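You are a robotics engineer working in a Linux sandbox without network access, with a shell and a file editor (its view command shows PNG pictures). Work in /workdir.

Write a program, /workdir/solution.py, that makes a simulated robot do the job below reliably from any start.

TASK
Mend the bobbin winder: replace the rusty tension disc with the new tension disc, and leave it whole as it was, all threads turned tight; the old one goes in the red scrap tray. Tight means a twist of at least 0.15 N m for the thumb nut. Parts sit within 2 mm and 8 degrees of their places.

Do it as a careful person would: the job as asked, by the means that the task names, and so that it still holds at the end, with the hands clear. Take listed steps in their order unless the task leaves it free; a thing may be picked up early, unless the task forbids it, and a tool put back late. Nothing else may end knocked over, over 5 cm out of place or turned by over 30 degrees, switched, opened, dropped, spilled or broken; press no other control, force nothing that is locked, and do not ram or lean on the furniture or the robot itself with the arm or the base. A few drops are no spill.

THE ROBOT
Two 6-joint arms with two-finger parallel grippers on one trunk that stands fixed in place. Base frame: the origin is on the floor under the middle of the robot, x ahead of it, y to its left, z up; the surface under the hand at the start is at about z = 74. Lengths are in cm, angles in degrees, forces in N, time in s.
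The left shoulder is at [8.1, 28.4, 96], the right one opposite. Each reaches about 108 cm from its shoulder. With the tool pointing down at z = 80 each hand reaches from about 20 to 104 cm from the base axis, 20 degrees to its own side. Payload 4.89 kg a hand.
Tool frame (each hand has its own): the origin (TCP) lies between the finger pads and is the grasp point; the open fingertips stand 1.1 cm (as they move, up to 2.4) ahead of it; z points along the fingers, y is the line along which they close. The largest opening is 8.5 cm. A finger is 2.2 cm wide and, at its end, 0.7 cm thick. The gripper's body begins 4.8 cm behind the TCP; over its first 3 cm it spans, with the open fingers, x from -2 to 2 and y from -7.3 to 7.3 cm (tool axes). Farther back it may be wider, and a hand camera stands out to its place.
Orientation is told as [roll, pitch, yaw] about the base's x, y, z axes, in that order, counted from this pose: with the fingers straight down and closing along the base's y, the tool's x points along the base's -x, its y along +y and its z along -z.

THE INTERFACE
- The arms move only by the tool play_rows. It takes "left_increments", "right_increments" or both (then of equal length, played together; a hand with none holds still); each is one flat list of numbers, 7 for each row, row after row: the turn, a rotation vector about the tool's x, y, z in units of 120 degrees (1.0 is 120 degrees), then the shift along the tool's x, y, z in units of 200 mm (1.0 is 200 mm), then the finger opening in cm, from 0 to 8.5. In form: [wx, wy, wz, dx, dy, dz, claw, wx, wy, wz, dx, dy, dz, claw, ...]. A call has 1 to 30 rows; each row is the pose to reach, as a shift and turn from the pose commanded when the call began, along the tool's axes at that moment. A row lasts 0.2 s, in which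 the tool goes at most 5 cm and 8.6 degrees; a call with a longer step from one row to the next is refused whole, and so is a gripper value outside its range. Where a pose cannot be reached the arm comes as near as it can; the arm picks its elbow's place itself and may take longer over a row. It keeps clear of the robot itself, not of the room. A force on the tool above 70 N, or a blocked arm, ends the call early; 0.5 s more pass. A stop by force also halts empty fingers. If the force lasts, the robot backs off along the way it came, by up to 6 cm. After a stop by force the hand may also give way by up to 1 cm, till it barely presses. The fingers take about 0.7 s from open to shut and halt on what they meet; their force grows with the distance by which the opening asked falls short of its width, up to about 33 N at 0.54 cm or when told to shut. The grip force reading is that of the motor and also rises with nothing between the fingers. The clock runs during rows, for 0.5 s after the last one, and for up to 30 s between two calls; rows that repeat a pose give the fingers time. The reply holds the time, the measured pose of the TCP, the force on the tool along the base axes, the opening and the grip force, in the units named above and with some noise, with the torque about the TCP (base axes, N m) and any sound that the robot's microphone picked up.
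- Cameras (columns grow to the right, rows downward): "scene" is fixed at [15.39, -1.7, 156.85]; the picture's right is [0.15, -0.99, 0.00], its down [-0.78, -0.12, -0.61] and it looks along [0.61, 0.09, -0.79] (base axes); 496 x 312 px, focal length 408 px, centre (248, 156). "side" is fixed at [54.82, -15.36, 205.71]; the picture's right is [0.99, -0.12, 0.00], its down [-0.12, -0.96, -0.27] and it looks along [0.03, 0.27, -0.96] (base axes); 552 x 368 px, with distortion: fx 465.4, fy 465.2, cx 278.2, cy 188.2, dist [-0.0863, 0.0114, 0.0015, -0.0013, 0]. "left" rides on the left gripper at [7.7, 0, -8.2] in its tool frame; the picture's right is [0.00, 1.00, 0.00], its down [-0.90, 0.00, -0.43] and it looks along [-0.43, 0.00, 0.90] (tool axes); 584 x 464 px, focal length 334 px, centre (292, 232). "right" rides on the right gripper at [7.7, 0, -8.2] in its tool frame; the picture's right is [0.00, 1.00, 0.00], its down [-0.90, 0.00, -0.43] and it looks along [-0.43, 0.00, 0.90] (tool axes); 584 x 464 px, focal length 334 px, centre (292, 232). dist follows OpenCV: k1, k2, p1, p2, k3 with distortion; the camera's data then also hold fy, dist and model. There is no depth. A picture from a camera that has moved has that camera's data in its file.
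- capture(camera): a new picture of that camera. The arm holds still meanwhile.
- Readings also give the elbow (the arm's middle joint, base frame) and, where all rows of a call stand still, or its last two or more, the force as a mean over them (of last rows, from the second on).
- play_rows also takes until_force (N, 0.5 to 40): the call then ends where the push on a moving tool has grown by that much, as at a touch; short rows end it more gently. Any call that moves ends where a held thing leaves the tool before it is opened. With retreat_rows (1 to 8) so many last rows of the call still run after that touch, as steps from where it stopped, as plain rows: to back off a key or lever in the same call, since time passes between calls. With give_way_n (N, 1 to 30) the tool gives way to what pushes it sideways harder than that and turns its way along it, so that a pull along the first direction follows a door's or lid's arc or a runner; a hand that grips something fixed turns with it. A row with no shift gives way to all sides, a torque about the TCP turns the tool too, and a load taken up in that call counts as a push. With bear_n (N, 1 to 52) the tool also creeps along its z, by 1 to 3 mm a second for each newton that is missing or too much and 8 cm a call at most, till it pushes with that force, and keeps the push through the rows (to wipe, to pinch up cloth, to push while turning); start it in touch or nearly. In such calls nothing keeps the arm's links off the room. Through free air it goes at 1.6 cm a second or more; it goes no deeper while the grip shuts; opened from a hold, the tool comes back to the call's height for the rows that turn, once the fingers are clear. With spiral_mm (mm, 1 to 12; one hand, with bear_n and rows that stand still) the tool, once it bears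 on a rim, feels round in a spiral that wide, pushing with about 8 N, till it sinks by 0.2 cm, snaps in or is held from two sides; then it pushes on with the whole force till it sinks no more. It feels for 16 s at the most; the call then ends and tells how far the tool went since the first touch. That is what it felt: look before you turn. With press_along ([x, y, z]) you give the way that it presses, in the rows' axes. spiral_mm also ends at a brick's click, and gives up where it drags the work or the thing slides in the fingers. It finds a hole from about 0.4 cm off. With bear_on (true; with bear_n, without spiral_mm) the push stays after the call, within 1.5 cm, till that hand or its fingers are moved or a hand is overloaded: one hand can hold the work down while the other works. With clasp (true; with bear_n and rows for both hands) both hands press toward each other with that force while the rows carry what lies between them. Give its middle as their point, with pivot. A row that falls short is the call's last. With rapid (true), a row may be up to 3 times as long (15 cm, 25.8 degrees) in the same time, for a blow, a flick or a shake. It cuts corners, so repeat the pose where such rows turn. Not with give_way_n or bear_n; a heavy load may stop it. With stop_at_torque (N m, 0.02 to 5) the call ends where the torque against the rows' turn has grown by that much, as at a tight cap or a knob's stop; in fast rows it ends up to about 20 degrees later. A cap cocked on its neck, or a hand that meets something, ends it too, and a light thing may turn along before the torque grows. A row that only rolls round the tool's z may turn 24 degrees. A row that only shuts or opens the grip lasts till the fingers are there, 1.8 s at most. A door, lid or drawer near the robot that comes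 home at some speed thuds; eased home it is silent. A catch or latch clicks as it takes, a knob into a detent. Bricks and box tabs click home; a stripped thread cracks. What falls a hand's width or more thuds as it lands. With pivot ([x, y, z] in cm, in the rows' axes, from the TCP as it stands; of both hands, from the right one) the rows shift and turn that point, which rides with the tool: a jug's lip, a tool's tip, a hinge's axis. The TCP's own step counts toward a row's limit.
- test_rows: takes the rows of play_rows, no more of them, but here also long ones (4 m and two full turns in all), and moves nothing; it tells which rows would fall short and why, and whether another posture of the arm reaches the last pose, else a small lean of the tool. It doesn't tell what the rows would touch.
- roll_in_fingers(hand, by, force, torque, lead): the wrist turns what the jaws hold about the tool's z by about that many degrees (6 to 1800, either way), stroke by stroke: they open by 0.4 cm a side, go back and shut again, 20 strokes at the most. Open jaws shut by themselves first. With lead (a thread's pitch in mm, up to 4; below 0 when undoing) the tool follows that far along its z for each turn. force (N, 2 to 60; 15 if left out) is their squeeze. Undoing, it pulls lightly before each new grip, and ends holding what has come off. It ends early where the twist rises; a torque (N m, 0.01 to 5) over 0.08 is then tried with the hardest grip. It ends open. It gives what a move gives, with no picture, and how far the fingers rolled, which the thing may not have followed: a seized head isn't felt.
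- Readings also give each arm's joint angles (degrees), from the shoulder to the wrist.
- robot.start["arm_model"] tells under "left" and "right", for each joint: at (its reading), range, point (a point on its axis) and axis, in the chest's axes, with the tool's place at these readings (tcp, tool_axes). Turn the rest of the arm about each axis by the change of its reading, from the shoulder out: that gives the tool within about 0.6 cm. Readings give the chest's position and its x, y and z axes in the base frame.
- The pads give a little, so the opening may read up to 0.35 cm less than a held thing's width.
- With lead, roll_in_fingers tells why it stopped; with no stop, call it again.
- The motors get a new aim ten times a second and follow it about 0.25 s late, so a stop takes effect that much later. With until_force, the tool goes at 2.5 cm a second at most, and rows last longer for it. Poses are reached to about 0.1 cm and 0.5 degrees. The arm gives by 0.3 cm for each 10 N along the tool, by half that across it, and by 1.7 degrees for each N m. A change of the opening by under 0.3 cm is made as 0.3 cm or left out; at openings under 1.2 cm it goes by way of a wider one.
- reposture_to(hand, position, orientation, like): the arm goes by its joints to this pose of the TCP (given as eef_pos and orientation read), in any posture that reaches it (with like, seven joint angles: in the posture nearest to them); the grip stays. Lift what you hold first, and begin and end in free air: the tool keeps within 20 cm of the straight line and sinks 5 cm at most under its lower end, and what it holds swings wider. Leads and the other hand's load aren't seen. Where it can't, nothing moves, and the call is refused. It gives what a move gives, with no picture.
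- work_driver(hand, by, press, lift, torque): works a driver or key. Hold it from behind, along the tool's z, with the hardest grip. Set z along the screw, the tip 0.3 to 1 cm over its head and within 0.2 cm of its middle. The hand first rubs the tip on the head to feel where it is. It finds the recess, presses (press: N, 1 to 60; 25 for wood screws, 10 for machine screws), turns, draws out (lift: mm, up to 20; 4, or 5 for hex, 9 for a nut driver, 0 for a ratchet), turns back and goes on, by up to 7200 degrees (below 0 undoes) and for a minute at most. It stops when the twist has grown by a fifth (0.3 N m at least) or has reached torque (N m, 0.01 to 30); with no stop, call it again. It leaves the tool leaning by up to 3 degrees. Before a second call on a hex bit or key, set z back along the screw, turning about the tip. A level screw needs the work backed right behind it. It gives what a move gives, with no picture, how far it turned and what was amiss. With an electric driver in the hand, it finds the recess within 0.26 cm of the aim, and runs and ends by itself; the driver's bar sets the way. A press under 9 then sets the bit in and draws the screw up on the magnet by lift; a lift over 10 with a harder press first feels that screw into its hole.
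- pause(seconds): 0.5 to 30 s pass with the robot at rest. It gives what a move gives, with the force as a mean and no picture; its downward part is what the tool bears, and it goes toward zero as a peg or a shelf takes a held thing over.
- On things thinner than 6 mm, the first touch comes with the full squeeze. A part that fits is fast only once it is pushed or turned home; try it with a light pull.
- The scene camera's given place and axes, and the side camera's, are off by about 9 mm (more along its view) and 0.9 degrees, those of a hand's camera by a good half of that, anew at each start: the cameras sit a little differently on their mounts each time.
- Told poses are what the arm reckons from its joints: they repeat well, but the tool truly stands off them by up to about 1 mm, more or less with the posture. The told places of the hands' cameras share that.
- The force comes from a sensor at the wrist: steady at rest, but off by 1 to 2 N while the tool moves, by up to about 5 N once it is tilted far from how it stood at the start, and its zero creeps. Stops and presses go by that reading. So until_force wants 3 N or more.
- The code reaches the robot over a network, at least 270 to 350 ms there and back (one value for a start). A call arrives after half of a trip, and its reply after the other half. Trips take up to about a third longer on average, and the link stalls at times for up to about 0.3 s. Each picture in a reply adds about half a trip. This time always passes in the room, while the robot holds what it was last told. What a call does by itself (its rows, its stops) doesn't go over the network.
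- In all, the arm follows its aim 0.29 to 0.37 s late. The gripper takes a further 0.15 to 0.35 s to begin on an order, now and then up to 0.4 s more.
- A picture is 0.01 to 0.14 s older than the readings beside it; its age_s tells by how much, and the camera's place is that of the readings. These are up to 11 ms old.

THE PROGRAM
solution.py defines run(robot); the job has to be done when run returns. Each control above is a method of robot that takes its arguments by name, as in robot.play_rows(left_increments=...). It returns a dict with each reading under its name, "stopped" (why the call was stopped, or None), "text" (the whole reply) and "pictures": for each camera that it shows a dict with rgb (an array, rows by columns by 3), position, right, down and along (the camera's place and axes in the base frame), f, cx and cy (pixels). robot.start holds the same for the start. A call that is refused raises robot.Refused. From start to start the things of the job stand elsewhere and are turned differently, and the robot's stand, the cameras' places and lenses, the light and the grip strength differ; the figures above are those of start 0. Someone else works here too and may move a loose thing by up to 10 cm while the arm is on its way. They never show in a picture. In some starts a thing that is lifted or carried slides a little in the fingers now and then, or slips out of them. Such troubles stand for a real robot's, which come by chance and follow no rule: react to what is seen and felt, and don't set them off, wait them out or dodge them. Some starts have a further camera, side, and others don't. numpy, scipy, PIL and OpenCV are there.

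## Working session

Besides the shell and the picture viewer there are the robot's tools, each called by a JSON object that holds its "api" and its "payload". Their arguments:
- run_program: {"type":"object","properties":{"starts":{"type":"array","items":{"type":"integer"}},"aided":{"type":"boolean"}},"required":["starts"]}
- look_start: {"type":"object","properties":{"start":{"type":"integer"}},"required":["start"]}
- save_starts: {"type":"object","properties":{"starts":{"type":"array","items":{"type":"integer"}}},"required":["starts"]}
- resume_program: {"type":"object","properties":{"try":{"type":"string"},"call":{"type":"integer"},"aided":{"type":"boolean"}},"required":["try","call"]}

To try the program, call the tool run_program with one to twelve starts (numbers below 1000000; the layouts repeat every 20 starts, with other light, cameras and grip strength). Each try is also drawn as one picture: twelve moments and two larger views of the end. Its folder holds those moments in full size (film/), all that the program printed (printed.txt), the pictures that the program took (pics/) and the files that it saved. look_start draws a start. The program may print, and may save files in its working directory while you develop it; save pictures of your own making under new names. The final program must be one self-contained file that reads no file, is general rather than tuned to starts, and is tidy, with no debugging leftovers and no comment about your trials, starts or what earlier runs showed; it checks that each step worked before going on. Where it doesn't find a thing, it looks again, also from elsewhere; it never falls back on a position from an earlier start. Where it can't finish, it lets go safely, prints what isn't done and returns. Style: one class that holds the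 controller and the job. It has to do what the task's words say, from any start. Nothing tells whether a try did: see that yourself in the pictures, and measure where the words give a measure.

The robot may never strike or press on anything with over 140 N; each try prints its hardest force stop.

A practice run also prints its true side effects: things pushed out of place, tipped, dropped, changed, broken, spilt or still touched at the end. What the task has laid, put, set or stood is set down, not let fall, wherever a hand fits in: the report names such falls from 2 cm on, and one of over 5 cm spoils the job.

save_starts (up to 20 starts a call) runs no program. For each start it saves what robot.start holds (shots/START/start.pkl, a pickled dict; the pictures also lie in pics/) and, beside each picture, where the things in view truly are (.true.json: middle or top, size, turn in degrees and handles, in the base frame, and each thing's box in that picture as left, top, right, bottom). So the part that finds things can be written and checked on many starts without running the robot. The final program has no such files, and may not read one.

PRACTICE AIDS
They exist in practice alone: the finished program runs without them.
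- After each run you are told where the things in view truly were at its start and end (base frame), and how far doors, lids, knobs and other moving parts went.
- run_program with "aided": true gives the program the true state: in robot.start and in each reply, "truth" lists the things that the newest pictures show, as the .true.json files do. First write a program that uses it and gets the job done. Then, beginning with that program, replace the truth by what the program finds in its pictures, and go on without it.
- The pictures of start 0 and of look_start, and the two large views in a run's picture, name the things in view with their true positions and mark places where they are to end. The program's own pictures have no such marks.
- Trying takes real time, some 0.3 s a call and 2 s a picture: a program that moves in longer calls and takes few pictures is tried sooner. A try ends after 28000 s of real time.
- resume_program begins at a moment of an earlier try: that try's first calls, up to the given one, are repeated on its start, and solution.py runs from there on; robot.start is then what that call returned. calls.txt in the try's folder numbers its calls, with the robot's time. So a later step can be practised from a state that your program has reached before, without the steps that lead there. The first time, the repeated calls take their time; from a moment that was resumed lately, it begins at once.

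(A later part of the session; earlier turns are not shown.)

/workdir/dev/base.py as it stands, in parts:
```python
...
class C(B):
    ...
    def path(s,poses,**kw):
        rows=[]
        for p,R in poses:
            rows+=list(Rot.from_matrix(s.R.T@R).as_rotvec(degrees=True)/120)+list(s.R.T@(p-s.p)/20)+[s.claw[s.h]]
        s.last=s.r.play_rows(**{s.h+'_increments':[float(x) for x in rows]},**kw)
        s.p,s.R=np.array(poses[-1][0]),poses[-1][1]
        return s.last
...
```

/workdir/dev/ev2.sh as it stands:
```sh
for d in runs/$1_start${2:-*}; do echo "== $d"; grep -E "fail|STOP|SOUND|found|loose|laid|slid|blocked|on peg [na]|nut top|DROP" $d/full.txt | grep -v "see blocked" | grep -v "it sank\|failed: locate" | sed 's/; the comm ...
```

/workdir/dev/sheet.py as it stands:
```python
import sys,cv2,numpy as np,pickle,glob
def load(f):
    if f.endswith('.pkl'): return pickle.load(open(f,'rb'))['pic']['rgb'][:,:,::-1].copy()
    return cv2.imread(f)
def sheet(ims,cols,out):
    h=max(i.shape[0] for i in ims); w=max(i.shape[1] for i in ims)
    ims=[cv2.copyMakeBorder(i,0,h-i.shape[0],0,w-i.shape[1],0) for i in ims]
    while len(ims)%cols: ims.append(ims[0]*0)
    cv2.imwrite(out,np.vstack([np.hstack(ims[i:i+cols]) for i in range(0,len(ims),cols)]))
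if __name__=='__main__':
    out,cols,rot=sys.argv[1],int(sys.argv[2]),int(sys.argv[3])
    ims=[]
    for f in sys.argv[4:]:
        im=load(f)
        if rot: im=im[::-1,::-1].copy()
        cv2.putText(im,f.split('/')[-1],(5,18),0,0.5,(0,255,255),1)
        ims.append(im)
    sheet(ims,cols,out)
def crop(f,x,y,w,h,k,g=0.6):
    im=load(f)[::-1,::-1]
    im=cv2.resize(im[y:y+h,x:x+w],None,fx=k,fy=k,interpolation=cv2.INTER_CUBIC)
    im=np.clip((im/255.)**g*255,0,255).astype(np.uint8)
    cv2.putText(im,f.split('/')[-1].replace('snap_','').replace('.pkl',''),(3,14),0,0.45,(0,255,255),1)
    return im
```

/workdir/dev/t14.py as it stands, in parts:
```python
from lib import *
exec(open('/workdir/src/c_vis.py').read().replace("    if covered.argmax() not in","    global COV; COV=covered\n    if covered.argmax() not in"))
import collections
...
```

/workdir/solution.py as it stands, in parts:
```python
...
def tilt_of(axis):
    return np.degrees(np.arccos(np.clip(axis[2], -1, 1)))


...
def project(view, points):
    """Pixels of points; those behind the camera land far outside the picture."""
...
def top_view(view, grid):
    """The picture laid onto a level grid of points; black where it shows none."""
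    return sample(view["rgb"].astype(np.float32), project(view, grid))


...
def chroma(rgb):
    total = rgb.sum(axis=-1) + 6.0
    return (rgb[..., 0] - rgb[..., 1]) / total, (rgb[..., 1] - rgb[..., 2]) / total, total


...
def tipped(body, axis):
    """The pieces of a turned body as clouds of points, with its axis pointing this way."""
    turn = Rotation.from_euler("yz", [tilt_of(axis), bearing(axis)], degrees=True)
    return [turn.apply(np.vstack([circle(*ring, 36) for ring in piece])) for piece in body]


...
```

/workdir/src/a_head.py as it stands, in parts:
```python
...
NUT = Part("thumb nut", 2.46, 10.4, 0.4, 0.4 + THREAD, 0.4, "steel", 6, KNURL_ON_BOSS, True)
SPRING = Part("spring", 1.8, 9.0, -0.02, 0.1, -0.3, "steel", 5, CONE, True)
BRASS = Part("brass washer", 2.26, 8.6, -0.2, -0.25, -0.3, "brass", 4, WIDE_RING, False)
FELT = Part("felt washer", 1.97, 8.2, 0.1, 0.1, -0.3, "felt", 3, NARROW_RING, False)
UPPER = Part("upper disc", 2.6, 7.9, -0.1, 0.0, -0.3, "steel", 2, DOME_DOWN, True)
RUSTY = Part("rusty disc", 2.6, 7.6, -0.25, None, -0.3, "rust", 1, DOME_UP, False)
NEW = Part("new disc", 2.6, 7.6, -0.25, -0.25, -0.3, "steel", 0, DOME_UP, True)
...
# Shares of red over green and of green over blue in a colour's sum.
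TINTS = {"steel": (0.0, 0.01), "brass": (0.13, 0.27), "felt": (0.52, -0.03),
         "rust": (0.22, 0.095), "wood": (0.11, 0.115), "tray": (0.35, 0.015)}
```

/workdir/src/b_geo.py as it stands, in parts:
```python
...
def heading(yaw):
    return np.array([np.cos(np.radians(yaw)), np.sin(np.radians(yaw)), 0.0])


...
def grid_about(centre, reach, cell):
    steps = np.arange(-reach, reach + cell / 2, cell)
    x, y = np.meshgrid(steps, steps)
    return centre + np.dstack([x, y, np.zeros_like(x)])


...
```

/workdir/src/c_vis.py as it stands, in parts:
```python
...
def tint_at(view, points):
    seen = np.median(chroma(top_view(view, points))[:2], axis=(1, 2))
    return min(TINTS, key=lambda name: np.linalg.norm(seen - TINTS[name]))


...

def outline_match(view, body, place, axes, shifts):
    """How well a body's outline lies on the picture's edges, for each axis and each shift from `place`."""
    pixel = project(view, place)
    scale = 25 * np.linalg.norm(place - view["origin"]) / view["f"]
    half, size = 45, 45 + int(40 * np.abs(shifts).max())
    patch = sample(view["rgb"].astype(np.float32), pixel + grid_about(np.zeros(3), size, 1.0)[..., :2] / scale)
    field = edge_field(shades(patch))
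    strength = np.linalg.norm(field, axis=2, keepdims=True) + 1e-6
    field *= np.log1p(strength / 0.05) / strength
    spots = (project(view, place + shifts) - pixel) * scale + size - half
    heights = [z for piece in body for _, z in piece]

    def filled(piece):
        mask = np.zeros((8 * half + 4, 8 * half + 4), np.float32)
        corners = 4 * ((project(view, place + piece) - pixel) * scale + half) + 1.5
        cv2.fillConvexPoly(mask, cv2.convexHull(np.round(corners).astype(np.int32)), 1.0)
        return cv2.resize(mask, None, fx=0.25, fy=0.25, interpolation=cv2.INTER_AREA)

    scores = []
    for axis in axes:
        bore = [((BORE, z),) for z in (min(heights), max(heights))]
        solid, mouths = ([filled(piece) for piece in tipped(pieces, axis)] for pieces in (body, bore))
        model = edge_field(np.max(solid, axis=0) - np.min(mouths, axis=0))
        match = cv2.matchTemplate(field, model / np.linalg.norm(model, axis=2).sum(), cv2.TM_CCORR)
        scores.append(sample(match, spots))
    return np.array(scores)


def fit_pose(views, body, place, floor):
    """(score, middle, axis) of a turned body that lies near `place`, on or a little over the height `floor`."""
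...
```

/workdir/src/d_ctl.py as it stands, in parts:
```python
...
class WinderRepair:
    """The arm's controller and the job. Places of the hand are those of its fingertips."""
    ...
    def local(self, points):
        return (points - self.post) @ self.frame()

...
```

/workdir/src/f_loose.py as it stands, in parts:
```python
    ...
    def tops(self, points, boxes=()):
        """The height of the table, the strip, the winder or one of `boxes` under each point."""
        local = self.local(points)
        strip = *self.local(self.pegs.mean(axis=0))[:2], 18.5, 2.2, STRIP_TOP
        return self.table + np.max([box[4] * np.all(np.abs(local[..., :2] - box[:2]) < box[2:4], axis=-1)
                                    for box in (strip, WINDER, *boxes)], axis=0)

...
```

```bash
cd /workdir && sh dev/ev2.sh 037 15 130 | tail -75 | cut -c1-120
```

```text
1042 found#8 spring: [20.7 -8.3  1.2] tilt 109 az 129 s 2.01 sss [('tensi', 104)]
1079 loose grip spring: e +0.02 -0.01 up +0.07 F [-1.  1.  5.] gap 1.79 yaw 85 
1094 laid spring: e -0.37 +0.05 up +0.54 F [ 0. -1. -0.] gap 1.79 yaw 87  3 
1119 found#9 spring: [20.2 -7.7  0.3] tilt 0 az 44 s 2.29 sss [('tensi', 0)]
1146 loose grip spring: e -0.03 -0.00 up +0.03 F [-1. -0.  3.] gap 1.84 yaw -40 
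DROP brass washer 5 -9 4 0
1283 found#10 brass washer: [ 5.3 -8.5  0.4] tilt 2 az -46 s 3.28 bbw [('brass', 0)]
1310 loose grip brass washer: e -0.05 -0.02 up +0.01 F [-1.  0.  3.] gap 2.28 yaw -40 
DROP felt washer -5 -18 5 0
1463 found#11 felt washer: [ -4.8 -18.1   0.4] tilt 0 az 44 s 4.00 fff [('felt ', 0)]
1494 loose grip felt washer: e -0.04 -0.07 up +0.03 F [-1. -2.  4.] gap 2.0 yaw -40 
DROP upper disc -13 -13 4 0
1628 found#12 upper disc: [-13.5 -12.    1.3] tilt 2 az -136 s 2.50 sss [('tensi', 0)]
1658 loose grip upper disc: e +0.00 +0.04 up +0.01 F [0. 1. 1.] gap 2.6 yaw -70 
1679 laid upper disc: e -0.02 +0.02 up -0.00 F [-0.  0. -2.] gap 2.6 yaw -70  3 
1699 found#13 upper disc: [20.6 -8.1  0.5] tilt 0 az 44 s 1.83 sss [('tensi', 0)]
1732 loose grip upper disc: e +0.02 +0.06 up +0.04 F [-2.  1.  7.] gap 2.53 yaw 87 
DROP rusty disc -5 -20 4 0
1912 found#14 rusty disc: [ -4.8 -19.6   0.2] tilt 2 az 44 s 3.39 rrr [('rusty', 180)]
1952 slid rusty disc: e -0.03 -0.04 up -0.04 F [-1. -1.  1.] gap 3.36 yaw -45 
1971 found#15 rusty disc: [ 20.1 -19.5   0.2] tilt 2 az 44 s 3.50 rrr []
2006 slid rusty disc: e -0.05 +0.02 up -0.05 F [-2.  3.  4.] gap 3.29 yaw -133 
2024 found#16 rusty disc: [20.6 -8.5  0.2] tilt 2 az 44 s 3.50 rrr [('rusty', 180)]
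2057 loose grip rusty disc: e +0.03 -0.01 up +0.01 F [-3.  1. 10.] gap 2.55 yaw 87 
DROP new disc 5 -8 5 0
2234 found#17 new disc: [-22.    7.2   0.7] tilt 178 az -136 s 2.57 rrr [('rusty', 180), ('scrap', 0)]
2257 found#18 new disc: [ 1.9 -5.4  1.2] tilt 75 az -0 s 2.11 sss []
2285 loose grip new disc: e -0.18 -0.17 up +0.67 F [-5.  2. -0.] gap 2.07 yaw -45 
2304 found#19 new disc: [ 1.  -5.4  1.3] tilt 77 az -3 s 2.05 sss []
2332 loose grip new disc: e -0.23 -0.01 up +0.92 F [-2.  0. -2.] gap 3.68 yaw -47  2 
2351 found#20 new disc: [ 1.2 -5.4  1.3] tilt 80 az -0 s 2.06 sss []
2386 loose grip new disc: e -0.16 -0.14 up +0.82 F [-10.   2.   1.] gap 2.07 yaw -45 
2406 found#21 new disc: [-0.3 -5.4  1.2] tilt 80 az -3 s 2.10 sss []
2441 loose grip new disc: e -0.19 +0.23 up +0.83 F [-5. 10. -0.] gap 2.05 yaw -46 
2461 found#22 new disc: [-1.7 -5.4  1.3] tilt 77 az -3 s 2.02 sss []
2498 loose grip new disc: e -0.21 +0.08 up +0.83 F [-4.  6. -1.] gap 2.07 yaw -47 
2518 found#23 new disc: [-1.1 -5.4  1.4] tilt 80 az -0 s 2.12 sss []
2553 loose grip new disc: e -0.18 -0.20 up +0.80 F [-10.   2.   1.] gap 2.05 yaw -45 
2573 found#24 new disc: [-1.1 -5.4  1.4] tilt 80 az -3 s 2.09 sss []
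2603 loose grip new disc: e -0.21 +0.02 up +0.93 F [-2.  0. -2.] gap 3.56 yaw -47  2 
2622 found#25 new disc: [-2.8 -5.4  1.4] tilt 80 az -3 s 2.13 sss []
2660 loose grip new disc: e -0.05 +0.17 up +0.50 F [-3.  3. -1.] gap 2.05 yaw -47 
2680 found#26 new disc: [-2.  -5.3  1.2] tilt 80 az -0 s 2.11 sss []
2707 loose grip new disc: e -0.21 -0.02 up +0.92 F [-2. -0. -2.] gap 3.63 yaw -44  2 
2726 found#27 new disc: [-1.8 -5.3  1.2] tilt 80 az -0 s 2.10 sss []
2753 loose grip new disc: e -0.26 -0.00 up +0.91 F [-2.  0. -1.] gap 3.61 yaw -45  2 
2772 found#28 new disc: [-2.  -5.4  1.4] tilt 80 az -0 s 2.14 sss []
2808 loose grip new disc: e -0.20 -0.15 up +0.82 F [-10.   5.   0.] gap 2.05 yaw -45 
2829 found#29 new disc: [-2.2 -5.3  1.2] tilt 80 az -0 s 2.13 sss []
2857 loose grip new disc: e -0.19 -0.03 up +0.91 F [-2.  1. -2.] gap 3.63 yaw -44  2 
2876 found#30 new disc: [-3.  -5.3  1.2] tilt 80 az -0 s 2.09 sss []
2910 loose grip new disc: e -0.17 -0.26 up +0.81 F [-14.   4.   1.] gap 2.12 yaw -45 
2930 found#31 new disc: [-3.3 -5.4  1.3] tilt 80 az -0 s 2.12 sss []
2964 loose grip new disc: e -0.18 -0.29 up +0.78 F [-14.   4.   1.] gap 2.12 yaw -45 
2984 found#32 new disc: [-3.4 -5.4  1.4] tilt 77 az -3 s 2.14 sss []
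3019 loose grip new disc: e -0.17 +0.10 up +0.84 F [-2.  1. -2.] gap 2.0 yaw -47 
3039 found#33 new disc: [-3.3 -5.3  1.3] tilt 80 az -0 s 2.13 sss []
3075 loose grip new disc: e -0.14 -0.01 up +0.79 F [-3.  1. -2.] gap 2.0 yaw -45 
3095 found#34 new disc: [-6.6 -5.4  1.3] tilt 77 az -3 s 2.14 sss []
3124 loose grip new disc: e -0.23 -0.06 up +1.38 F [-2.  0. -2.] gap 3.61 yaw -47  3 
3143 found#35 new disc: [-6.7 -5.4  1.3] tilt 80 az -0 s 2.09 sss []
3172 loose grip new disc: e -0.18 -0.01 up +1.67 F [-1.  1. -2.] gap 3.63 yaw -45  3 
3191 found#36 new disc: [-7.  -5.4  1.4] tilt 80 az -3 s 2.16 sss []
3221 loose grip new disc: e -0.19 -0.01 up +1.35 F [-1.  0. -1.] gap 3.63 yaw -47  3 
3240 found#37 new disc: [-7.  -5.4  1.3] tilt 80 az -0 s 2.12 sss []
3268 loose grip new disc: e -0.22 -0.05 up +1.68 F [-2.  1. -2.] gap 3.63 yaw -44  2 
3287 found#38 new disc: [-7.1 -5.4  1.4] tilt 80 az -3 s 2.19 sss []
3313 loose grip new disc: e -0.23 -0.06 up +1.47 F [-2.  1. -1.] gap 3.61 yaw -47  3 
3333 found#39 new disc: [-7.2 -5.4  1.5] tilt 80 az -0 s 2.12 sss []
3360 loose grip new disc: e -0.26 -0.03 up +1.72 F [-1.  0. -1.] gap 3.61 yaw -45  3 
3379 found#40 new disc: [-7.7 -5.4  1.3] tilt 80 az -0 s 2.16 sss []
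3405 loose grip new disc: e -0.26 +0.00 up +1.72 F [-0.  0. -2.] gap 3.63 yaw -45  3 
3424 found#41 new disc: [-8.3 -5.3  1.2] tilt 77 az -3 s 2.12 sss []
3451 loose grip new disc: e -0.19 +0.01 up +1.49 F [-2.  1. -1.] gap 3.63 yaw -47  2 
    see failed []
```

```bash
cd /workdir && sh dev/ev2.sh 037 19 130 | grep -A24 "DROP upper" | cut -c1-120; for s in 6 12; do sh dev/ev2.sh 037 $s 130 | grep -E "==|DROP|found|STOP|SOUND|fail" | cut -c1-100; done
```

```text
DROP upper disc 8 -14 5 0
1536 found#11 upper disc: [  7.4 -11.9   2.1] tilt 110 az 173 s 1.61 wsw [('tensi', 0), ('thumb', 0)]
1561 loose grip upper disc: e -0.00 +0.01 up -0.15 F [2. 0. 1.] gap 1.96 yaw -97 
1582 found#12 upper disc: [  7.7 -11.7   1.4] tilt 109 az -180 s 1.62 www [('thumb', 0)]
1632 found#13 upper disc: [  7.6 -11.9   2. ] tilt 110 az 173 s 1.62 wsw [('tensi', 0), ('thumb', 0)]
1662 loose grip upper disc: e -0.02 +0.03 up -0.14 F [2. 0. 1.] gap 1.96 yaw -97 
1683 found#14 upper disc: [  6.5 -11.6   1.3] tilt 75 az 1 s 1.61 www [('thumb', 0)]
1734 found#15 upper disc: [  7.5 -11.9   2.1] tilt 109 az 171 s 1.60 wsw [('tensi', 0), ('thumb', 0)]
1758 loose grip upper disc: e -0.14 -0.25 up -0.17 F [-6. -2.  2.] gap 2.16 yaw -99 
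1779 found#16 upper disc: [  7.5 -11.8   2.1] tilt 70 az -1 s 1.63 www [('tensi', 0), ('thumb', 0)]
1830 found#17 upper disc: [  8.6 -15.9   2. ] tilt 84 az 1 s 1.55 wws []
1855 loose grip upper disc: e +0.00 +0.02 up -0.16 F [2. 1. 2.] gap 2.01 yaw -90 
1875 found#18 upper disc: [ 10.1 -16.    1.5] tilt 77 az -2 s 1.68 sws []
1909 loose grip upper disc: e +0.01 -0.02 up -0.10 F [ 4. -0.  2.] gap 2.01 yaw -91 
1929 found#19 upper disc: [ 12.1 -16.    1.4] tilt 77 az -2 s 1.69 sws []
1958 loose grip upper disc: e +0.00 -0.01 up -0.05 F [2. 0. 4.] gap 2.01 yaw -92 
1979 found#20 upper disc: [ 12.2 -16.    1.5] tilt 75 az -2 s 1.65 sws []
2007 loose grip upper disc: e +0.05 -0.02 up -0.13 F [3. 0. 1.] gap 2.04 yaw -92 
2027 found#21 upper disc: [ 12.1 -16.    1.5] tilt 75 az -2 s 1.65 sws []
2058 loose grip upper disc: e -0.06 +0.02 up -0.08 F [2. 0. 2.] gap 2.04 yaw -91 
2078 found#22 upper disc: [ 11.3 -16.    1.4] tilt 77 az -2 s 1.63 sws []
2113 loose grip upper disc: e -0.03 +0.01 up -0.07 F [1. 1. 4.] gap 2.01 yaw -92 
2133 found#23 upper disc: [ 12.5 -16.    1.5] tilt 75 az -2 s 1.66 sws []
2162 loose grip upper disc: e -0.02 -0.02 up -0.11 F [2. 1. 1.] gap 2.04 yaw -92 
2183 found#24 upper disc: [ 12.4 -16.    1.4] tilt 77 az -2 s 1.66 sss []
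== runs/037_start6
DROP thumb nut 6 -7 14 30
436 found#1 thumb nut: [ 5.2 -9.4  1. ] tilt 137 az 34 s 2.45 sss [('thumb', 0)]
509 found#2 thumb nut: [20.  -7.7  1.1] tilt 2 az 135 s 2.75 sss [('thumb', 0)]
DROP spring 11 -8 9 30
689 found#3 spring: [ 5.9 -1.6  0.5] tilt 16 az -169 s 1.59 sss [('tensi', 14)]
735 found#4 spring: [ 6.  -1.6  0.5] tilt 13 az 165 s 1.52 sss [('tensi', 13)]
789 found#5 spring: [ 5.8 -0.4  0.9] tilt 105 az -93 s 1.15 sss []
834 found#6 spring: [ 6.8 -6.4  0.2] tilt 2 az 45 s 1.94 sss [('tensi', 0)]
  STOP 870.3 [82.  31.2 79.2] 1.12  4 (left hand): the held thing left the tool
887 found#7 spring: [ 3.5 -6.2  0.8] tilt 104 az -70 s 0.43 sss []
933 found#8 spring: [27.5 -8.1  0.3] tilt 0 az 45 s 2.33 sss [('tensi', 0)]
1006 found#9 spring: [20.4 -8.1  0.2] tilt 0 az 45 s 2.31 sss [('tensi', 0)]
DROP brass washer -1 -4 13 0
  STOP 1119.2 [73.3 11.  82.6] 1.51  2 (left hand): the held thing left the tool
1187 found#10 brass washer: [-2.8 -4.8  5.7] tilt 2 az -45 s 3.29 bbw [('brass', 180)]
DROP felt washer 0 -5 13 0
1353 found#11 felt washer: [-0.1 -4.8  5.7] tilt 0 az 45 s 4.10 fff [('felt ', 0)]
  STOP 1437.7 [70.7 20.4 88.8] 1.92  5 (left hand): the held thing left the tool
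DROP upper disc 5 -8 5 0
1525 found#12 upper disc: [ 8.  -7.4  0.4] tilt 2 az -135 s 2.28 sss [('tensi', 0)]
1592 found#13 upper disc: [20.5 -8.2  0.5] tilt 2 az -45 s 1.90 sss [('tensi', 0)]
DROP rusty disc 16 -17 4 0
1797 found#14 rusty disc: [ 15.8 -15.8   0.2] tilt 2 az 45 s 3.38 rrr []
1846 found#15 rusty disc: [20.1 -8.7  0.2] tilt 2 az 45 s 3.50 rrr [('rusty', 180)]
DROP new disc 11 -6 4 0
2066 found#16 new disc: [-23.2   0.4   0.6] tilt 178 az 135 s 2.57 rrr []
2089 found#17 new disc: [10.1 -6.   0.3] tilt 2 az -135 s 1.76 sss []
2142 found#18 new disc: [20.2 -8.1  0.2] tilt 2 az -135 s 1.80 sss []
  STOP 2181.7 [72.4 28.6 78.3] 1.89  2 (left hand): the held thing left the tool
== runs/037_start12
DROP thumb nut -10 -8 5 0
436 found#1 thumb nut: [-9.5 -7.9  1. ] tilt 139 az 19 s 2.41 sss [('thumb', 0)]
512 found#2 thumb nut: [20.6 -8.2  1. ] tilt 2 az 0 s 2.68 sss [('thumb', 0)]
DROP spring -1 -9 14 30
676 found#3 spring: [-5.5 -7.6  0.2] tilt 2 az -180 s 1.69 sss [('tensi', 0)]
746 found#4 spring: [20.6 -8.2  0.2] tilt 2 az 0 s 2.30 sss [('tensi', 0)]
DROP brass washer 6 -13 5 0
914 found#5 brass washer: [  5.1 -12.2   1.2] tilt 2 az -90 s 2.98 bbb [('brass', 180)]
989 found#6 brass washer: [19.9 -7.8  0.3] tilt 2 az 0 s 3.48 bbb [('brass', 180)]
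DROP felt washer -1 -5 13 0
1160 found#7 felt washer: [-1.  -4.6  5.6] tilt 2 az 0 s 4.07 fff [('felt ', 0)]
DROP upper disc 10 1 5 0
1334 found#8 upper disc: [12.5  0.8  0.2] tilt 178 az 90 s 1.70 sss [('tensi', 180)]
1385 found#9 upper disc: [19.9 -7.6  0.2] tilt 178 az 90 s 1.83 sss [('tensi', 180)]
  STOP 1422.1 [ 90.  -31.9  75.7] 1.83  3 (right hand): the held thing left the tool
1450 found#10 upper disc: [20.1 -7.3  0.2] tilt 178 az 90 s 1.77 sss []
  STOP 1486.9 [ 90.1 -32.1  75.7] 1.8  3 (right hand): the held thing left the tool
1514 found#11 upper disc: [20.3 -7.   0.2] tilt 178 az 90 s 1.76 sss []
  STOP 1548.2 [ 90.2 -32.4  75.8] 1.8  3 (right hand): the held thing left the tool
1576 found#12 upper disc: [20.2 -6.7  0.2] tilt 178 az 90 s 1.79 sss [('tensi', 180)]
  STOP 1611.8 [ 90.2 -32.8  75.7] 1.8  3 (right hand): the held thing left the tool
1639 found#13 upper disc: [20.4 -6.4  0.2] tilt 178 az 90 s 1.77 sss [('tensi', 180)]
  STOP 1679.2 [ 90.4 -33.1  75.7] 2.09  3 (right hand): the held thing left the tool
1707 found#14 upper disc: [20.6 -6.1  0.2] tilt 178 az 90 s 1.77 sss [('tensi', 180)]
  STOP 1741.6 [ 90.5 -33.3  75.7] 1.57  3 (right hand): the held thing left the tool
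1769 found#15 upper disc: [20.7 -5.8  0.2] tilt 178 az 90 s 1.79 sss [('tensi', 180)]
  STOP 1809.7 [ 90.7 -33.6  75.7] 1.77  3 (right hand): the held thing left the tool
1838 found#16 upper disc: [20.8 -5.5  0.2] tilt 178 az 90 s 1.76 sss []
  STOP 1870.7 [ 90.8 -33.9  75. ] 2.32  2 (right hand): the held thing left the tool
1898 found#17 upper disc: [21.  -5.1  0.2] tilt 178 az 90 s 1.78 sss []
1946 found#18 upper disc: [20.7 -7.9  0.2] tilt 178 az 90 s 1.78 sss [('tensi', 180)]
2024 found#19 upper disc: [20.4 -8.1  0.4] tilt 0 az 90 s 2.04 sss [('tensi', 0)]
DROP rusty disc 16 -17 4 0
2253 found#20 rusty disc: [ 16.2 -16.9   0.2] tilt 2 az 0 s 3.48 rrr [('rusty', 180)]
2305 found#21 rusty disc: [20.5 -8.7  0.2] tilt 2 az 0 s 3.49 rrr [('rusty', 180)]
DROP new disc -5 -20 6 0
2538 found#22 new disc: [-23.1  -2.1   0.5] tilt 178 az 180 s 2.63 rrr []
2559 found#23 new disc: [ -5.6 -19.8   0.2] tilt 2 az -90 s 1.79 sss [('tensi', 180)]
2620 found#24 new disc: [ 20.  -19.7   0.2] tilt 2 az -90 s 1.80 sss [('tensi', 180)]
2674 found#25 new disc: [20.4 -8.6  0.2] tilt 2 az -90 s 1.74 sss []
```

```bash
cd /workdir && sh dev/ev2.sh 037 12 130 | grep -A34 "DROP upper" | grep -v found | cut -c1-120; sh dev/ev2.sh 037 12 130 | tail -12 | cut -c1-120; grep -B6 -A8 "STOP 2181" runs/037_start6/full.txt | cut -c1-170
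```

```text
DROP upper disc 10 1 5 0
1365 slid upper disc: e -0.01 -0.01 up +0.19 F [-3. -2. 11.] gap 3.39 yaw -42 
1421 loose grip upper disc: e -0.01 +0.02 up +0.01 F [2. 3. 2.] gap 2.49 yaw 95 
  STOP 1422.1 [ 90.  -31.9  75.7] 1.83  3 (right hand): the held thing left the tool
1486 loose grip upper disc: e -0.01 +0.02 up +0.03 F [1. 3. 2.] gap 2.49 yaw 96 
  STOP 1486.9 [ 90.1 -32.1  75.7] 1.8  3 (right hand): the held thing left the tool
1546 loose grip upper disc: e -0.01 +0.03 up +0.04 F [1. 2. 3.] gap 2.49 yaw 96 
  STOP 1548.2 [ 90.2 -32.4  75.8] 1.8  3 (right hand): the held thing left the tool
1610 loose grip upper disc: e -0.00 -0.02 up +0.02 F [1. 3. 2.] gap 2.44 yaw 95 
  STOP 1611.8 [ 90.2 -32.8  75.7] 1.8  3 (right hand): the held thing left the tool
1678 loose grip upper disc: e -0.02 -0.02 up +0.04 F [1. 2. 5.] gap 2.49 yaw 96 
  STOP 1679.2 [ 90.4 -33.1  75.7] 2.09  3 (right hand): the held thing left the tool
1740 loose grip upper disc: e -0.02 -0.01 up +0.05 F [2. 3. 4.] gap 2.49 yaw 96 
  STOP 1741.6 [ 90.5 -33.3  75.7] 1.57  3 (right hand): the held thing left the tool
1808 loose grip upper disc: e -0.00 +0.01 up +0.02 F [0. 2. 5.] gap 2.44 yaw 95 
  STOP 1809.7 [ 90.7 -33.6  75.7] 1.77  3 (right hand): the held thing left the tool
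  STOP 1870.7 [ 90.8 -33.9  75. ] 2.32  2 (right hand): the held thing left the tool
1871 loose grip upper disc: e -0.03 -0.00 up +0.04 F [2. 2. 2.] gap 2.32 yaw 96  2 (right hand): the held thing left the
1924 slid upper disc: e -0.05 -0.10 up -0.06 F [-1. -2.  4.] gap 3.31 yaw 9 
1981 loose grip upper disc: e -0.04 -0.02 up +0.08 F [1. 2. 3.] gap 2.52 yaw 95 
1996 laid upper disc: e -0.39 +0.01 up +0.58 F [-2. -0.  1.] gap 2.49 yaw 96  3 
2061 loose grip upper disc: e -0.03 -0.01 up +0.01 F [1. 2. 3.] gap 2.52 yaw 96 
DROP rusty disc 16 -17 4 0
2653 slid new disc: e -0.01 +0.07 up -0.07 F [0. 4. 6.] gap 3.36 yaw 3 
2674 found#25 new disc: [20.4 -8.6  0.2] tilt 2 az -90 s 1.74 sss []
2710 loose grip new disc: e -0.03 -0.07 up +0.04 F [1. 3. 3.] gap 2.52 yaw 96 
2735 blocked new disc: e -0.29 +0.08 up -0.06 F [0. 2. 0.] gap 2.52 yaw 96  3 
    see on peg new disc []
2836 blocked new disc: e +0.04 -0.04 up +0.02 F [-1.  0.  1.] gap 2.52 yaw -90  4 
2896 blocked upper disc: e -0.06 -0.04 up +0.05 F [-2.  0.  1.] gap 2.52 yaw -90  4 
2941 blocked felt washer: e -0.01 +0.07 up +0.13 F [-1.  1.  2.] gap 2.0 yaw -90  4 
3003 blocked brass washer: e +0.01 -0.06 up -1.70 F [-1.  1. -1.] gap 2.2 yaw -90  4 
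3062 blocked spring: e -0.04 -0.01 up +0.01 F [-1.  1.  0.] gap 1.8 yaw -90  4 
3124 blocked thumb nut: e +0.00 -0.05 up +0.08 F [-0.  1.  2.] gap 2.44 yaw -90  4 
3381 nut top -0.02: e +0.00 +0.00 up -0.00 F [-0.  0. -0.] gap 0.0 yaw -90 
2022 grip new disc: e -0.11 -0.02 up +0.01 F [-0.  1.  0.] gap 2.01 yaw -45 
2066 found#16 new disc: [-23.2   0.4   0.6] tilt 178 az 135 s 2.57 rrr []
2089 found#17 new disc: [10.1 -6.   0.3] tilt 2 az -135 s 1.76 sss []
2122 slid new disc: e +0.04 +0.05 up -0.07 F [-2. -2.  6.] gap 3.28 yaw -33 
2142 found#18 new disc: [20.2 -8.1  0.2] tilt 2 az -135 s 1.80 sss []
2175 loose grip new disc: e +0.00 -0.11 up +0.04 F [-4.  2.  4.] gap 2.52 yaw 91 
  STOP 2181.7 [72.4 28.6 78.3] 1.89 stopped in row 2 (left hand): the held thing left the tool; the commanded pose is now the measured one
    see over new disc [('tensi', 75.9, 180)]
2213 grip new disc: e -0.01 +0.01 up -0.01 F [-1.  1.  0.] gap 2.6 yaw -45 
    see over new disc [('tensi', 77.5, 180)]
2242 threaded new disc: e +0.04 -0.01 up +0.38 F [0. 0. 0.] gap 2.57 yaw -45 stopped in row 4 
    see on peg new disc [('tensi', 75.9, 180)]
2257 grip new disc: e +0.04 +0.00 up -0.06 F [-0.  1.  1.] gap 2.57 yaw -45 
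    see over new disc [('felt ', 81.4, 0), ('tensi', 86.4, 180)]
2280 threaded new disc: e +0.01 +0.02 up +0.01 F [-1.  1.  0.] gap 2.57 yaw -45 
```

```bash
cd /workdir && cat dev/lib.py | head -30; python3 - <<'EOF'
import pickle, numpy as np, cv2, sys
sys.path.insert(0,'.')
import solution as S
tiles=[]
for f in ('runs/037_start8/found12.pkl','runs/037_start15/found22.pkl'):
    d=pickle.load(open(f,'rb'))
    row=[]
    for v in d['views']:
        p=S.project(v,d['middle'])
        M=np.float32([[4,0,150-4*p[0]],[0,4,150-4*p[1]]])
        row.append(cv2.warpAffine(v['rgb'],M,(300,300),flags=cv2.INTER_CUBIC))
    tiles.append(np.hstack(row))
cv2.imwrite('v/edge.png',np.vstack(tiles)[...,::-1])
EOF
```

```text
import glob,json,sys,pickle,time,os
sys.path.insert(0,'/workdir/dev')
from sheet import sheet
exec(''.join(open(f).read() for f in sorted(glob.glob('/workdir/src/*.py'))))
np.set_printoptions(suppress=True,linewidth=200)
def loadpic(f):
    p={k:(np.array(v) if isinstance(v,list) else v) for k,v in json.load(open(f[:-4]+'.json')).items()}
    p['rgb']=cv2.imread(f)[:,:,::-1].copy(); p['file']=f; return p
def handpics(run):
    return [loadpic(f) for f in sorted(glob.glob(f'/workdir/runs/{run}/pics/*.png')) if not os.path.basename(f).startswith('000') and ('left' in f or 'right' in f)]
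def zoom(view,centre,half=40,k=4,marks=(),label='',gamma=.6):
    c=np.round(project(view,centre)).astype(int)
    im=cv2.getRectSubPix(np.ascontiguousarray(view['rgb']),(2*half+1,2*half+1),(float(c[0]),float(c[1])))
    im=cv2.resize(im,None,fx=k,fy=k,interpolation=cv2.INTER_CUBIC); im=np.ascontiguousarray((255*(im/255.)**gamma).astype('u1')[:,:,::-1])
    for m,col in marks:
        for q in (np.reshape(m,(-1,2))-c+half+.5)*k-.5: cv2.circle(im,(int(round(q[0])),int(round(q[1]))),1,col,-1)
    im=np.ascontiguousarray(im[::-1,::-1]); cv2.putText(im,label,(3,14),0,.45,(0,255,255),1); return im
def snaps(run):
    J=json.load(open(f'/workdir/runs/{run}/log.json')); P=handpics(run); out=[]; k=0
    for e in J['log']:
        while k<len(P) and not np.allclose(P[k]['position'],e['pos'],atol=1e-3): k+=1
        if k==len(P): break
        e=dict(e,view=view_of(P[k],np.array(e.get('mount',J['mount']))),tip=np.array(e['tip']),axes=np.array(e['axes']),nut=np.array(J['nut']),pegs=np.array(J['pegs']),yaw=J['yaw'],run=run); k+=1; out.append(e)
    return out
```

View /workdir/v/edge.png

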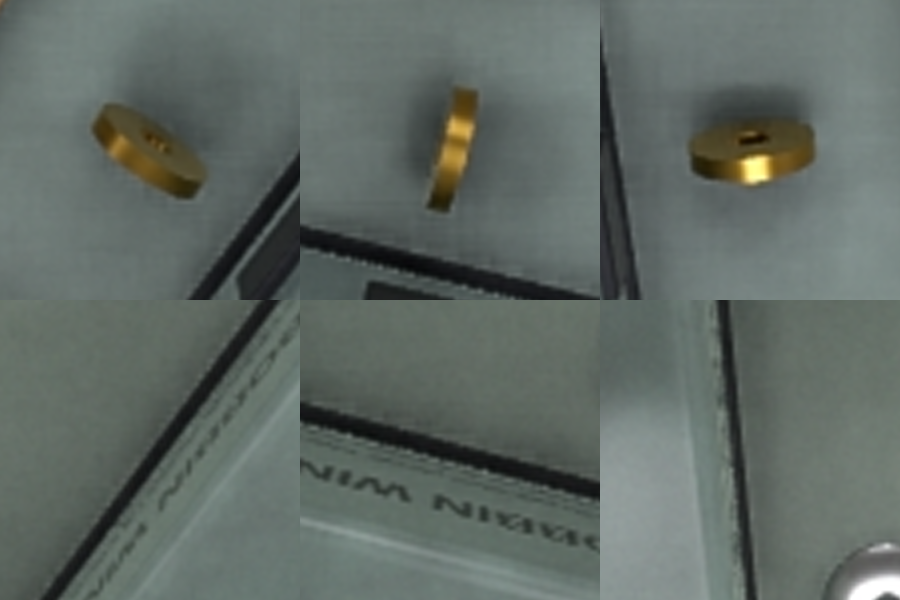

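```bash
cd /workdir; ls runs/03[0-7]_*/found*.pkl | wc -l; ls runs/037_start12 | head -20 | tr '\n' ' '; grep -n "" runs/037_start12/calls.txt | sed -n '600,604p' | cut -c1-300; nproc
python3 - <<'EOF'
import pickle, numpy as np, cv2, sys, glob
sys.path.insert(0,'.')
import solution as S
for f in sorted(glob.glob('runs/03[0-7]_*/found*.pkl')):
    d=pickle.load(open(f,'rb'))
    if d['part']=='brass washer' and d['score']>2.5:
        inside=d['middle']+0.7*np.vstack(S.tipped(S.WIDE_RING,d['axis']))[None]
        print(f[5:],round(S.tilt_of(d['axis'])),[np.median(S.chroma(S.top_view(v,inside))[:2],axis=(1,2)).round(2).tolist() for v in d['views']])
EOF
```

```text
368
calls.txt film film.png found01.pkl found02.pkl found03.pkl found04.pkl found05.pkl found06.pkl found07.pkl found08.pkl found09.pkl found10.pkl found11.pkl found12.pkl found13.pkl found14.pkl found15.pkl found16.pkl found17.pkl 600:600 1450.3 s capture
601:601 1455.2 s capture
602:602 1457.2 s play_rows
603:603 1461.0 s play_rows
604:604 1464.1 s play_rows
2
030_start3/found07.pkl 2 [[0.11999999731779099, 0.25999999046325684], [0.10999999940395355, 0.25], [0.0, 0.10000000149011612]]
037_start10/found05.pkl 2 [[0.11999999731779099, 0.27000001072883606], [0.11999999731779099, 0.25999999046325684], [0.09000000357627869, 0.23999999463558197]]
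037_start12/found05.pkl 2 [[0.09000000357627869, 0.25999999046325684], [0.09000000357627869, 0.23999999463558197], [0.05999999865889549, 0.2199999988079071]]
037_start12/found06.pkl 2 [[0.10000000149011612, 0.27000001072883606], [0.09000000357627869, 0.25], [0.09000000357627869, 0.25999999046325684]]
037_start15/found10.pkl 2 [[0.11999999731779099, 0.25999999046325684], [0.10999999940395355, 0.25], [0.05000000074505806, 0.20000000298023224]]
037_start19/found08.pkl 2 [[0.14000000059604645, 0.25], [0.12999999523162842, 0.25], [0.05000000074505806, 0.1899999976158142]]
037_start6/found10.pkl 2 [[0.14000000059604645, 0.25], [0.14000000059604645, 0.25], [0.0, 0.20000000298023224]]
037_start8/found12.pkl 90 [[0.05000000074505806, 0.15000000596046448], [0.07999999821186066, 0.18000000715255737], [0.05999999865889549, 0.17000000178813934]]
037_start8/found15.pkl 90 [[0.03999999910593033, 0.15000000596046448], [0.07999999821186066, 0.18000000715255737], [0.05000000074505806, 0.17000000178813934]]
```

```bash
cd /workdir && python3 - <<'EOF'
p='src/a_head.py'; s=open(p).read()
s=s.replace('"brass": (0.13, 0.27)','"brass": (0.1, 0.23)')
open(p,'w').write(s)
p='src/c_vis.py'; s=open(p).read()
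s=s.replace('''def outline_match(''','''def straight_share(field, length=110):
    """The share of each pixel's edge that runs straight on for this many pixels, as no part's outline does."""
    share = np.zeros(field.shape[:2], np.float32)
    for yaw in np.arange(0, 180, 3.0):
        line = np.zeros((length + 1, length + 1), np.uint8)
        line[tuple(np.round(length / 2 + np.linspace(-0.5, 0.5, 21) * length * heading(yaw)[1::-1, None]).astype(int))] = 1
        along = cv2.dilate(-field @ heading(2 * yaw)[:2].astype(np.float32), np.ones((3, 3)))
        share = np.maximum(share, cv2.morphologyEx(along, cv2.MORPH_OPEN, line))
    return np.clip(share / (np.linalg.norm(field, axis=2) + 1e-6), 0, 1)


def outline_match(''')
s=s.replace('''    field *= np.log1p(strength / 0.05) / strength
''','''    field *= np.log1p(strength / 0.05) / strength
    field *= 1 - 0.7 * straight_share(field)[..., None]
''')
open(p,'w').write(s)
EOF
cat > dev/t20.py <<'EOF'
from lib import *
import multiprocessing as mp
cv2.setNumThreads(1)
P={p.name:p for p in (NUT,SPRING,BRASS,FELT,UPPER,RUSTY,NEW)}
def one(f):
    d=pickle.load(open(f,'rb')); part=P[d['part']]
    if 'post' not in d or len(d['views'])<3: return None
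    class R: start={}
    j=WinderRepair(R); j.post=d['post']; j.pegs=d['pegs']; j.table=d['post'][2]
    t=time.time()
    floors=set(j.tops(grid_about(d['place'],1.0,1.0)).ravel())
    s,m,a,fl=max([(*fit_pose(d['views'],part.body,d['place'],fl),fl) for fl in floors],key=lambda x:x[0])
    inside=m+0.7*np.vstack(tipped(part.body,a))[None]
    return f"{f[14:-4].replace('start','').replace('found','')} {part.name[:5]} old {d['score']:.2f} t{tilt_of(d['axis']):.0f} new {s:.2f} t{tilt_of(a):.0f} d {np.linalg.norm(m-d['middle']):.2f} {j.local(m).round(1)} {''.join(tint_at(v,inside)[0] for v in d['views'])} {[(x['name'][:5],x['tilt']) for x in d['truth']]} {time.time()-t:.0f}s"
fs=sum([sorted(glob.glob('/workdir/runs/'+g)) for g in sys.argv[1:]],[])
with mp.Pool(2) as p:
    for r in p.imap(one,fs):
        if r: print(r,flush=True)
EOF
cd dev; timeout 550 python3 t20.py '037_start15/found1[0-9].pkl' '037_start19/found1[1-9].pkl' '037_start8/found1[2-3].pkl' '037_start6/*.pkl'
```

```text
037_15/10 brass old 3.28 t2 new 3.02 t2 d 0.00 [ 5.3 -8.5  0.4] bbb [('brass', 0)] 5s
037_15/11 felt  old 4.00 t0 new 3.77 t0 d 0.00 [ -4.8 -18.1   0.4] fff [('felt ', 0)] 5s
037_15/12 upper old 2.50 t2 new 1.97 t2 d 0.00 [-13.5 -12.    1.3] sss [('tensi', 0)] 9s
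037_15/13 upper old 1.83 t0 new 1.56 t2 d 0.04 [20.5 -8.2  0.5] sss [('tensi', 0)] 5s
037_15/14 rusty old 3.39 t2 new 3.13 t2 d 0.00 [ -4.8 -19.6   0.2] rrr [('rusty', 180)] 5s
037_15/15 rusty old 3.50 t2 new 3.20 t2 d 0.00 [ 20.1 -19.5   0.2] rrr [] 5s
037_15/16 rusty old 3.50 t2 new 3.21 t2 d 0.00 [20.6 -8.5  0.2] rrr [('rusty', 180)] 5s
037_15/17 new d old 2.57 t178 new 2.12 t178 d 0.00 [-22.    7.2   0.7] rrr [('rusty', 180), ('scrap', 0)] 5s
037_15/18 new d old 2.11 t75 new 1.49 t2 d 2.63 [ 2.  -7.8  0.3] sss [] 5s
037_15/19 new d old 2.05 t77 new 1.47 t2 d 2.85 [ 2.  -7.9  0.2] sss [] 9s
037_19/11 upper old 1.61 t110 new 1.24 t75 d 2.21 [  6.6 -13.9   2.1] sss [('tensi', 0), ('thumb', 0)] 4s
037_19/12 upper old 1.62 t109 new 1.20 t32 d 1.91 [  7.1 -13.5   1.7] sss [('thumb', 0)] 9s
037_19/13 upper old 1.62 t110 new 1.20 t75 d 2.26 [  6.6 -13.9   2. ] sss [('tensi', 0), ('thumb', 0)] 5s
037_19/14 upper old 1.61 t75 new 1.23 t35 d 2.06 [  7.1 -13.5   1.7] sss [('thumb', 0)] 9s
037_19/15 upper old 1.60 t109 new 1.23 t75 d 2.28 [  6.6 -14.    2. ] sss [('tensi', 0), ('thumb', 0)] 5s
037_19/16 upper old 1.63 t70 new 1.24 t47 d 1.90 [  7.4 -13.7   2. ] sss [('tensi', 0), ('thumb', 0)] 9s
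037_19/17 upper old 1.55 t84 new 1.04 t125 d 2.27 [  8.2 -13.7   2.5] sss [] 5s
037_19/18 upper old 1.68 t77 new 1.11 t75 d 3.74 [  6.8 -14.2   2. ] sss [] 9s
037_19/19 upper old 1.69 t77 new 1.04 t63 d 4.34 [  8.3 -14.    2.3] wss [] 9s
037_8/12 brass old 2.92 t90 new 2.69 t90 d 0.00 [-10.5  -7.7   1.3] wbb [('brass', 90)] 4s
037_8/13 brass old 2.23 t2 new 1.84 t2 d 0.00 [  7.3 -13.5   3. ] sss [('thumb', 0)] 5s
037_6/01 thumb old 2.45 t137 new 2.05 t14 d 0.09 [ 5.2 -9.4  1.1] sss [('thumb', 0)] 5s
037_6/02 thumb old 2.75 t2 new 2.39 t0 d 0.00 [20.  -7.7  1.1] sss [('thumb', 0)] 5s
037_6/03 sprin old 1.59 t16 new 1.17 t16 d 0.01 [ 5.9 -1.6  0.5] sss [('tensi', 14)] 5s
037_6/04 sprin old 1.52 t13 new 1.13 t13 d 0.06 [ 6.  -1.6  0.5] sss [('tensi', 13)] 4s
037_6/05 sprin old 1.15 t105 new 0.92 t105 d 0.00 [ 5.8 -0.4  0.9] sss [] 5s
037_6/06 sprin old 1.94 t2 new 1.73 t2 d 0.00 [ 6.8 -6.4  0.2] sss [('tensi', 0)] 5s
037_6/07 sprin old 0.43 t104 new 0.20 t105 d 0.05 [ 3.4 -6.3  0.9] sss [] 5s
037_6/08 sprin old 2.33 t0 new 2.12 t0 d 0.00 [27.5 -8.1  0.3] sss [('tensi', 0)] 5s
037_6/09 sprin old 2.31 t0 new 2.06 t0 d 0.05 [20.4 -8.1  0.2] sss [('tensi', 0)] 5s
037_6/10 brass old 3.29 t2 new 2.75 t2 d 0.04 [-2.8 -4.7  5.7] bbb [('brass', 180)] 9s
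037_6/11 felt  old 4.10 t0 new 3.56 t0 d 0.02 [-0.1 -4.8  5.7] fff [('felt ', 0)] 9s
037_6/12 upper old 2.28 t2 new 2.02 t2 d 0.00 [ 8.  -7.4  0.4] sss [('tensi', 0)] 5s
037_6/13 upper old 1.90 t2 new 1.65 t2 d 0.00 [20.5 -8.2  0.5] sss [('tensi', 0)] 5s
037_6/14 rusty old 3.38 t2 new 2.87 t2 d 0.01 [ 15.8 -15.8   0.2] rrr [] 5s
037_6/15 rusty old 3.50 t2 new 3.23 t2 d 0.00 [20.1 -8.7  0.2] rrr [('rusty', 180)] 5s
037_6/16 new d old 2.57 t178 new 2.21 t178 d 0.00 [-23.2   0.4   0.6] rrr [] 5s
037_6/17 new d old 1.76 t2 new 1.58 t2 d 0.01 [10.1 -6.   0.3] sss [] 5s
037_6/18 new d old 1.80 t2 new 1.56 t2 d 0.03 [20.2 -8.1  0.2] sss [] 5s
```

```bash
cd /workdir && cat dev/x.sh dev/x4.py; grep -h "loose grip" runs/036_start*/full.txt | grep -E "yaw -?(8|9|10)[0-9] " | awk '{for(i=1;i<=NF;i++) if($i=="gap") printf "%s ", $(i+1)}'; ls -d runs/036*
```

```text
cd /workdir; sed '/^def run/,$d' dev/tail_full.py | sed "s/if not ok and 'by as much/if not ok and 'left the' not in self.reply['stopped'] and 'by as much/" > /tmp/t.py; cat src/*.py /tmp/t.py $1 > solution.py; python3 -m py_compile solution.py
DROPS = {'new': NEW}
def run(robot):
    """quick test of disc recovery: only the new disc, several times"""
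    out = open('full.txt', 'w'); import builtins; real = builtins.print
    globals()['print'] = lambda *a: real(*a, file=out, flush=True)
    job = Dev(robot)
    middle, along = job.rough_strip(); job.choose_hand(middle); job.survey(*job.overview(middle, along))
    job.references = list(job.look_round()); job.tray = job.tray_in(job.references)
    r = np.random.default_rng(int(abs(job.mount[0]) * 1e6))
    zones = [(10, 0), (12, -7), (16, -16), (-2, -8), (-10, -8), (-3, -2.7), (-5, -19), (-9.6, -13.5), (0, -5.5), (5, -8), (-16, -3)]
    for k in range(4):
        part = NEW if k % 2 == 0 else NEW._replace(name='as upper', body=DOME_DOWN) if k == 1 else NEW
        try:
            assert job.take_from_peg(NEW)
            a, c = zones[r.integers(len(zones))] + r.uniform(-.5, .5, 2)
            job.travel(job.spot(a, c, 7 if abs(c) < 7 and -18 < a < 7 else 4)); job.fingers(4.5); job.travel(job.spot(0, LANE, 16))
            print('DROP', part.name, round(a), round(c)); job.places[NEW] = LOOSE; job.places[part] = LOOSE
            job.bring(part, PEG); real('ok', k, job.reply['t'])
        except RuntimeError as e:
            real('FAILED', k, job.reply['t'], e); job.snap('failed'); job.picture('scene'); break
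2.53 2.53 2.6 2.53 2.55 2.53 1.73 2.56 2.56 2.53 2.56 2.53 2.53 2.53 2.52 2.6 2.57 2.52 2.52 2.52 2.52 2.57 2.52 2.52 2.52 2.52 2.52 2.55 2.55 2.52 2.55 2.52 2.52 runs/036_start0
runs/036_start10
runs/036_start12
runs/036_start19
runs/036_start2
runs/036_start7
```

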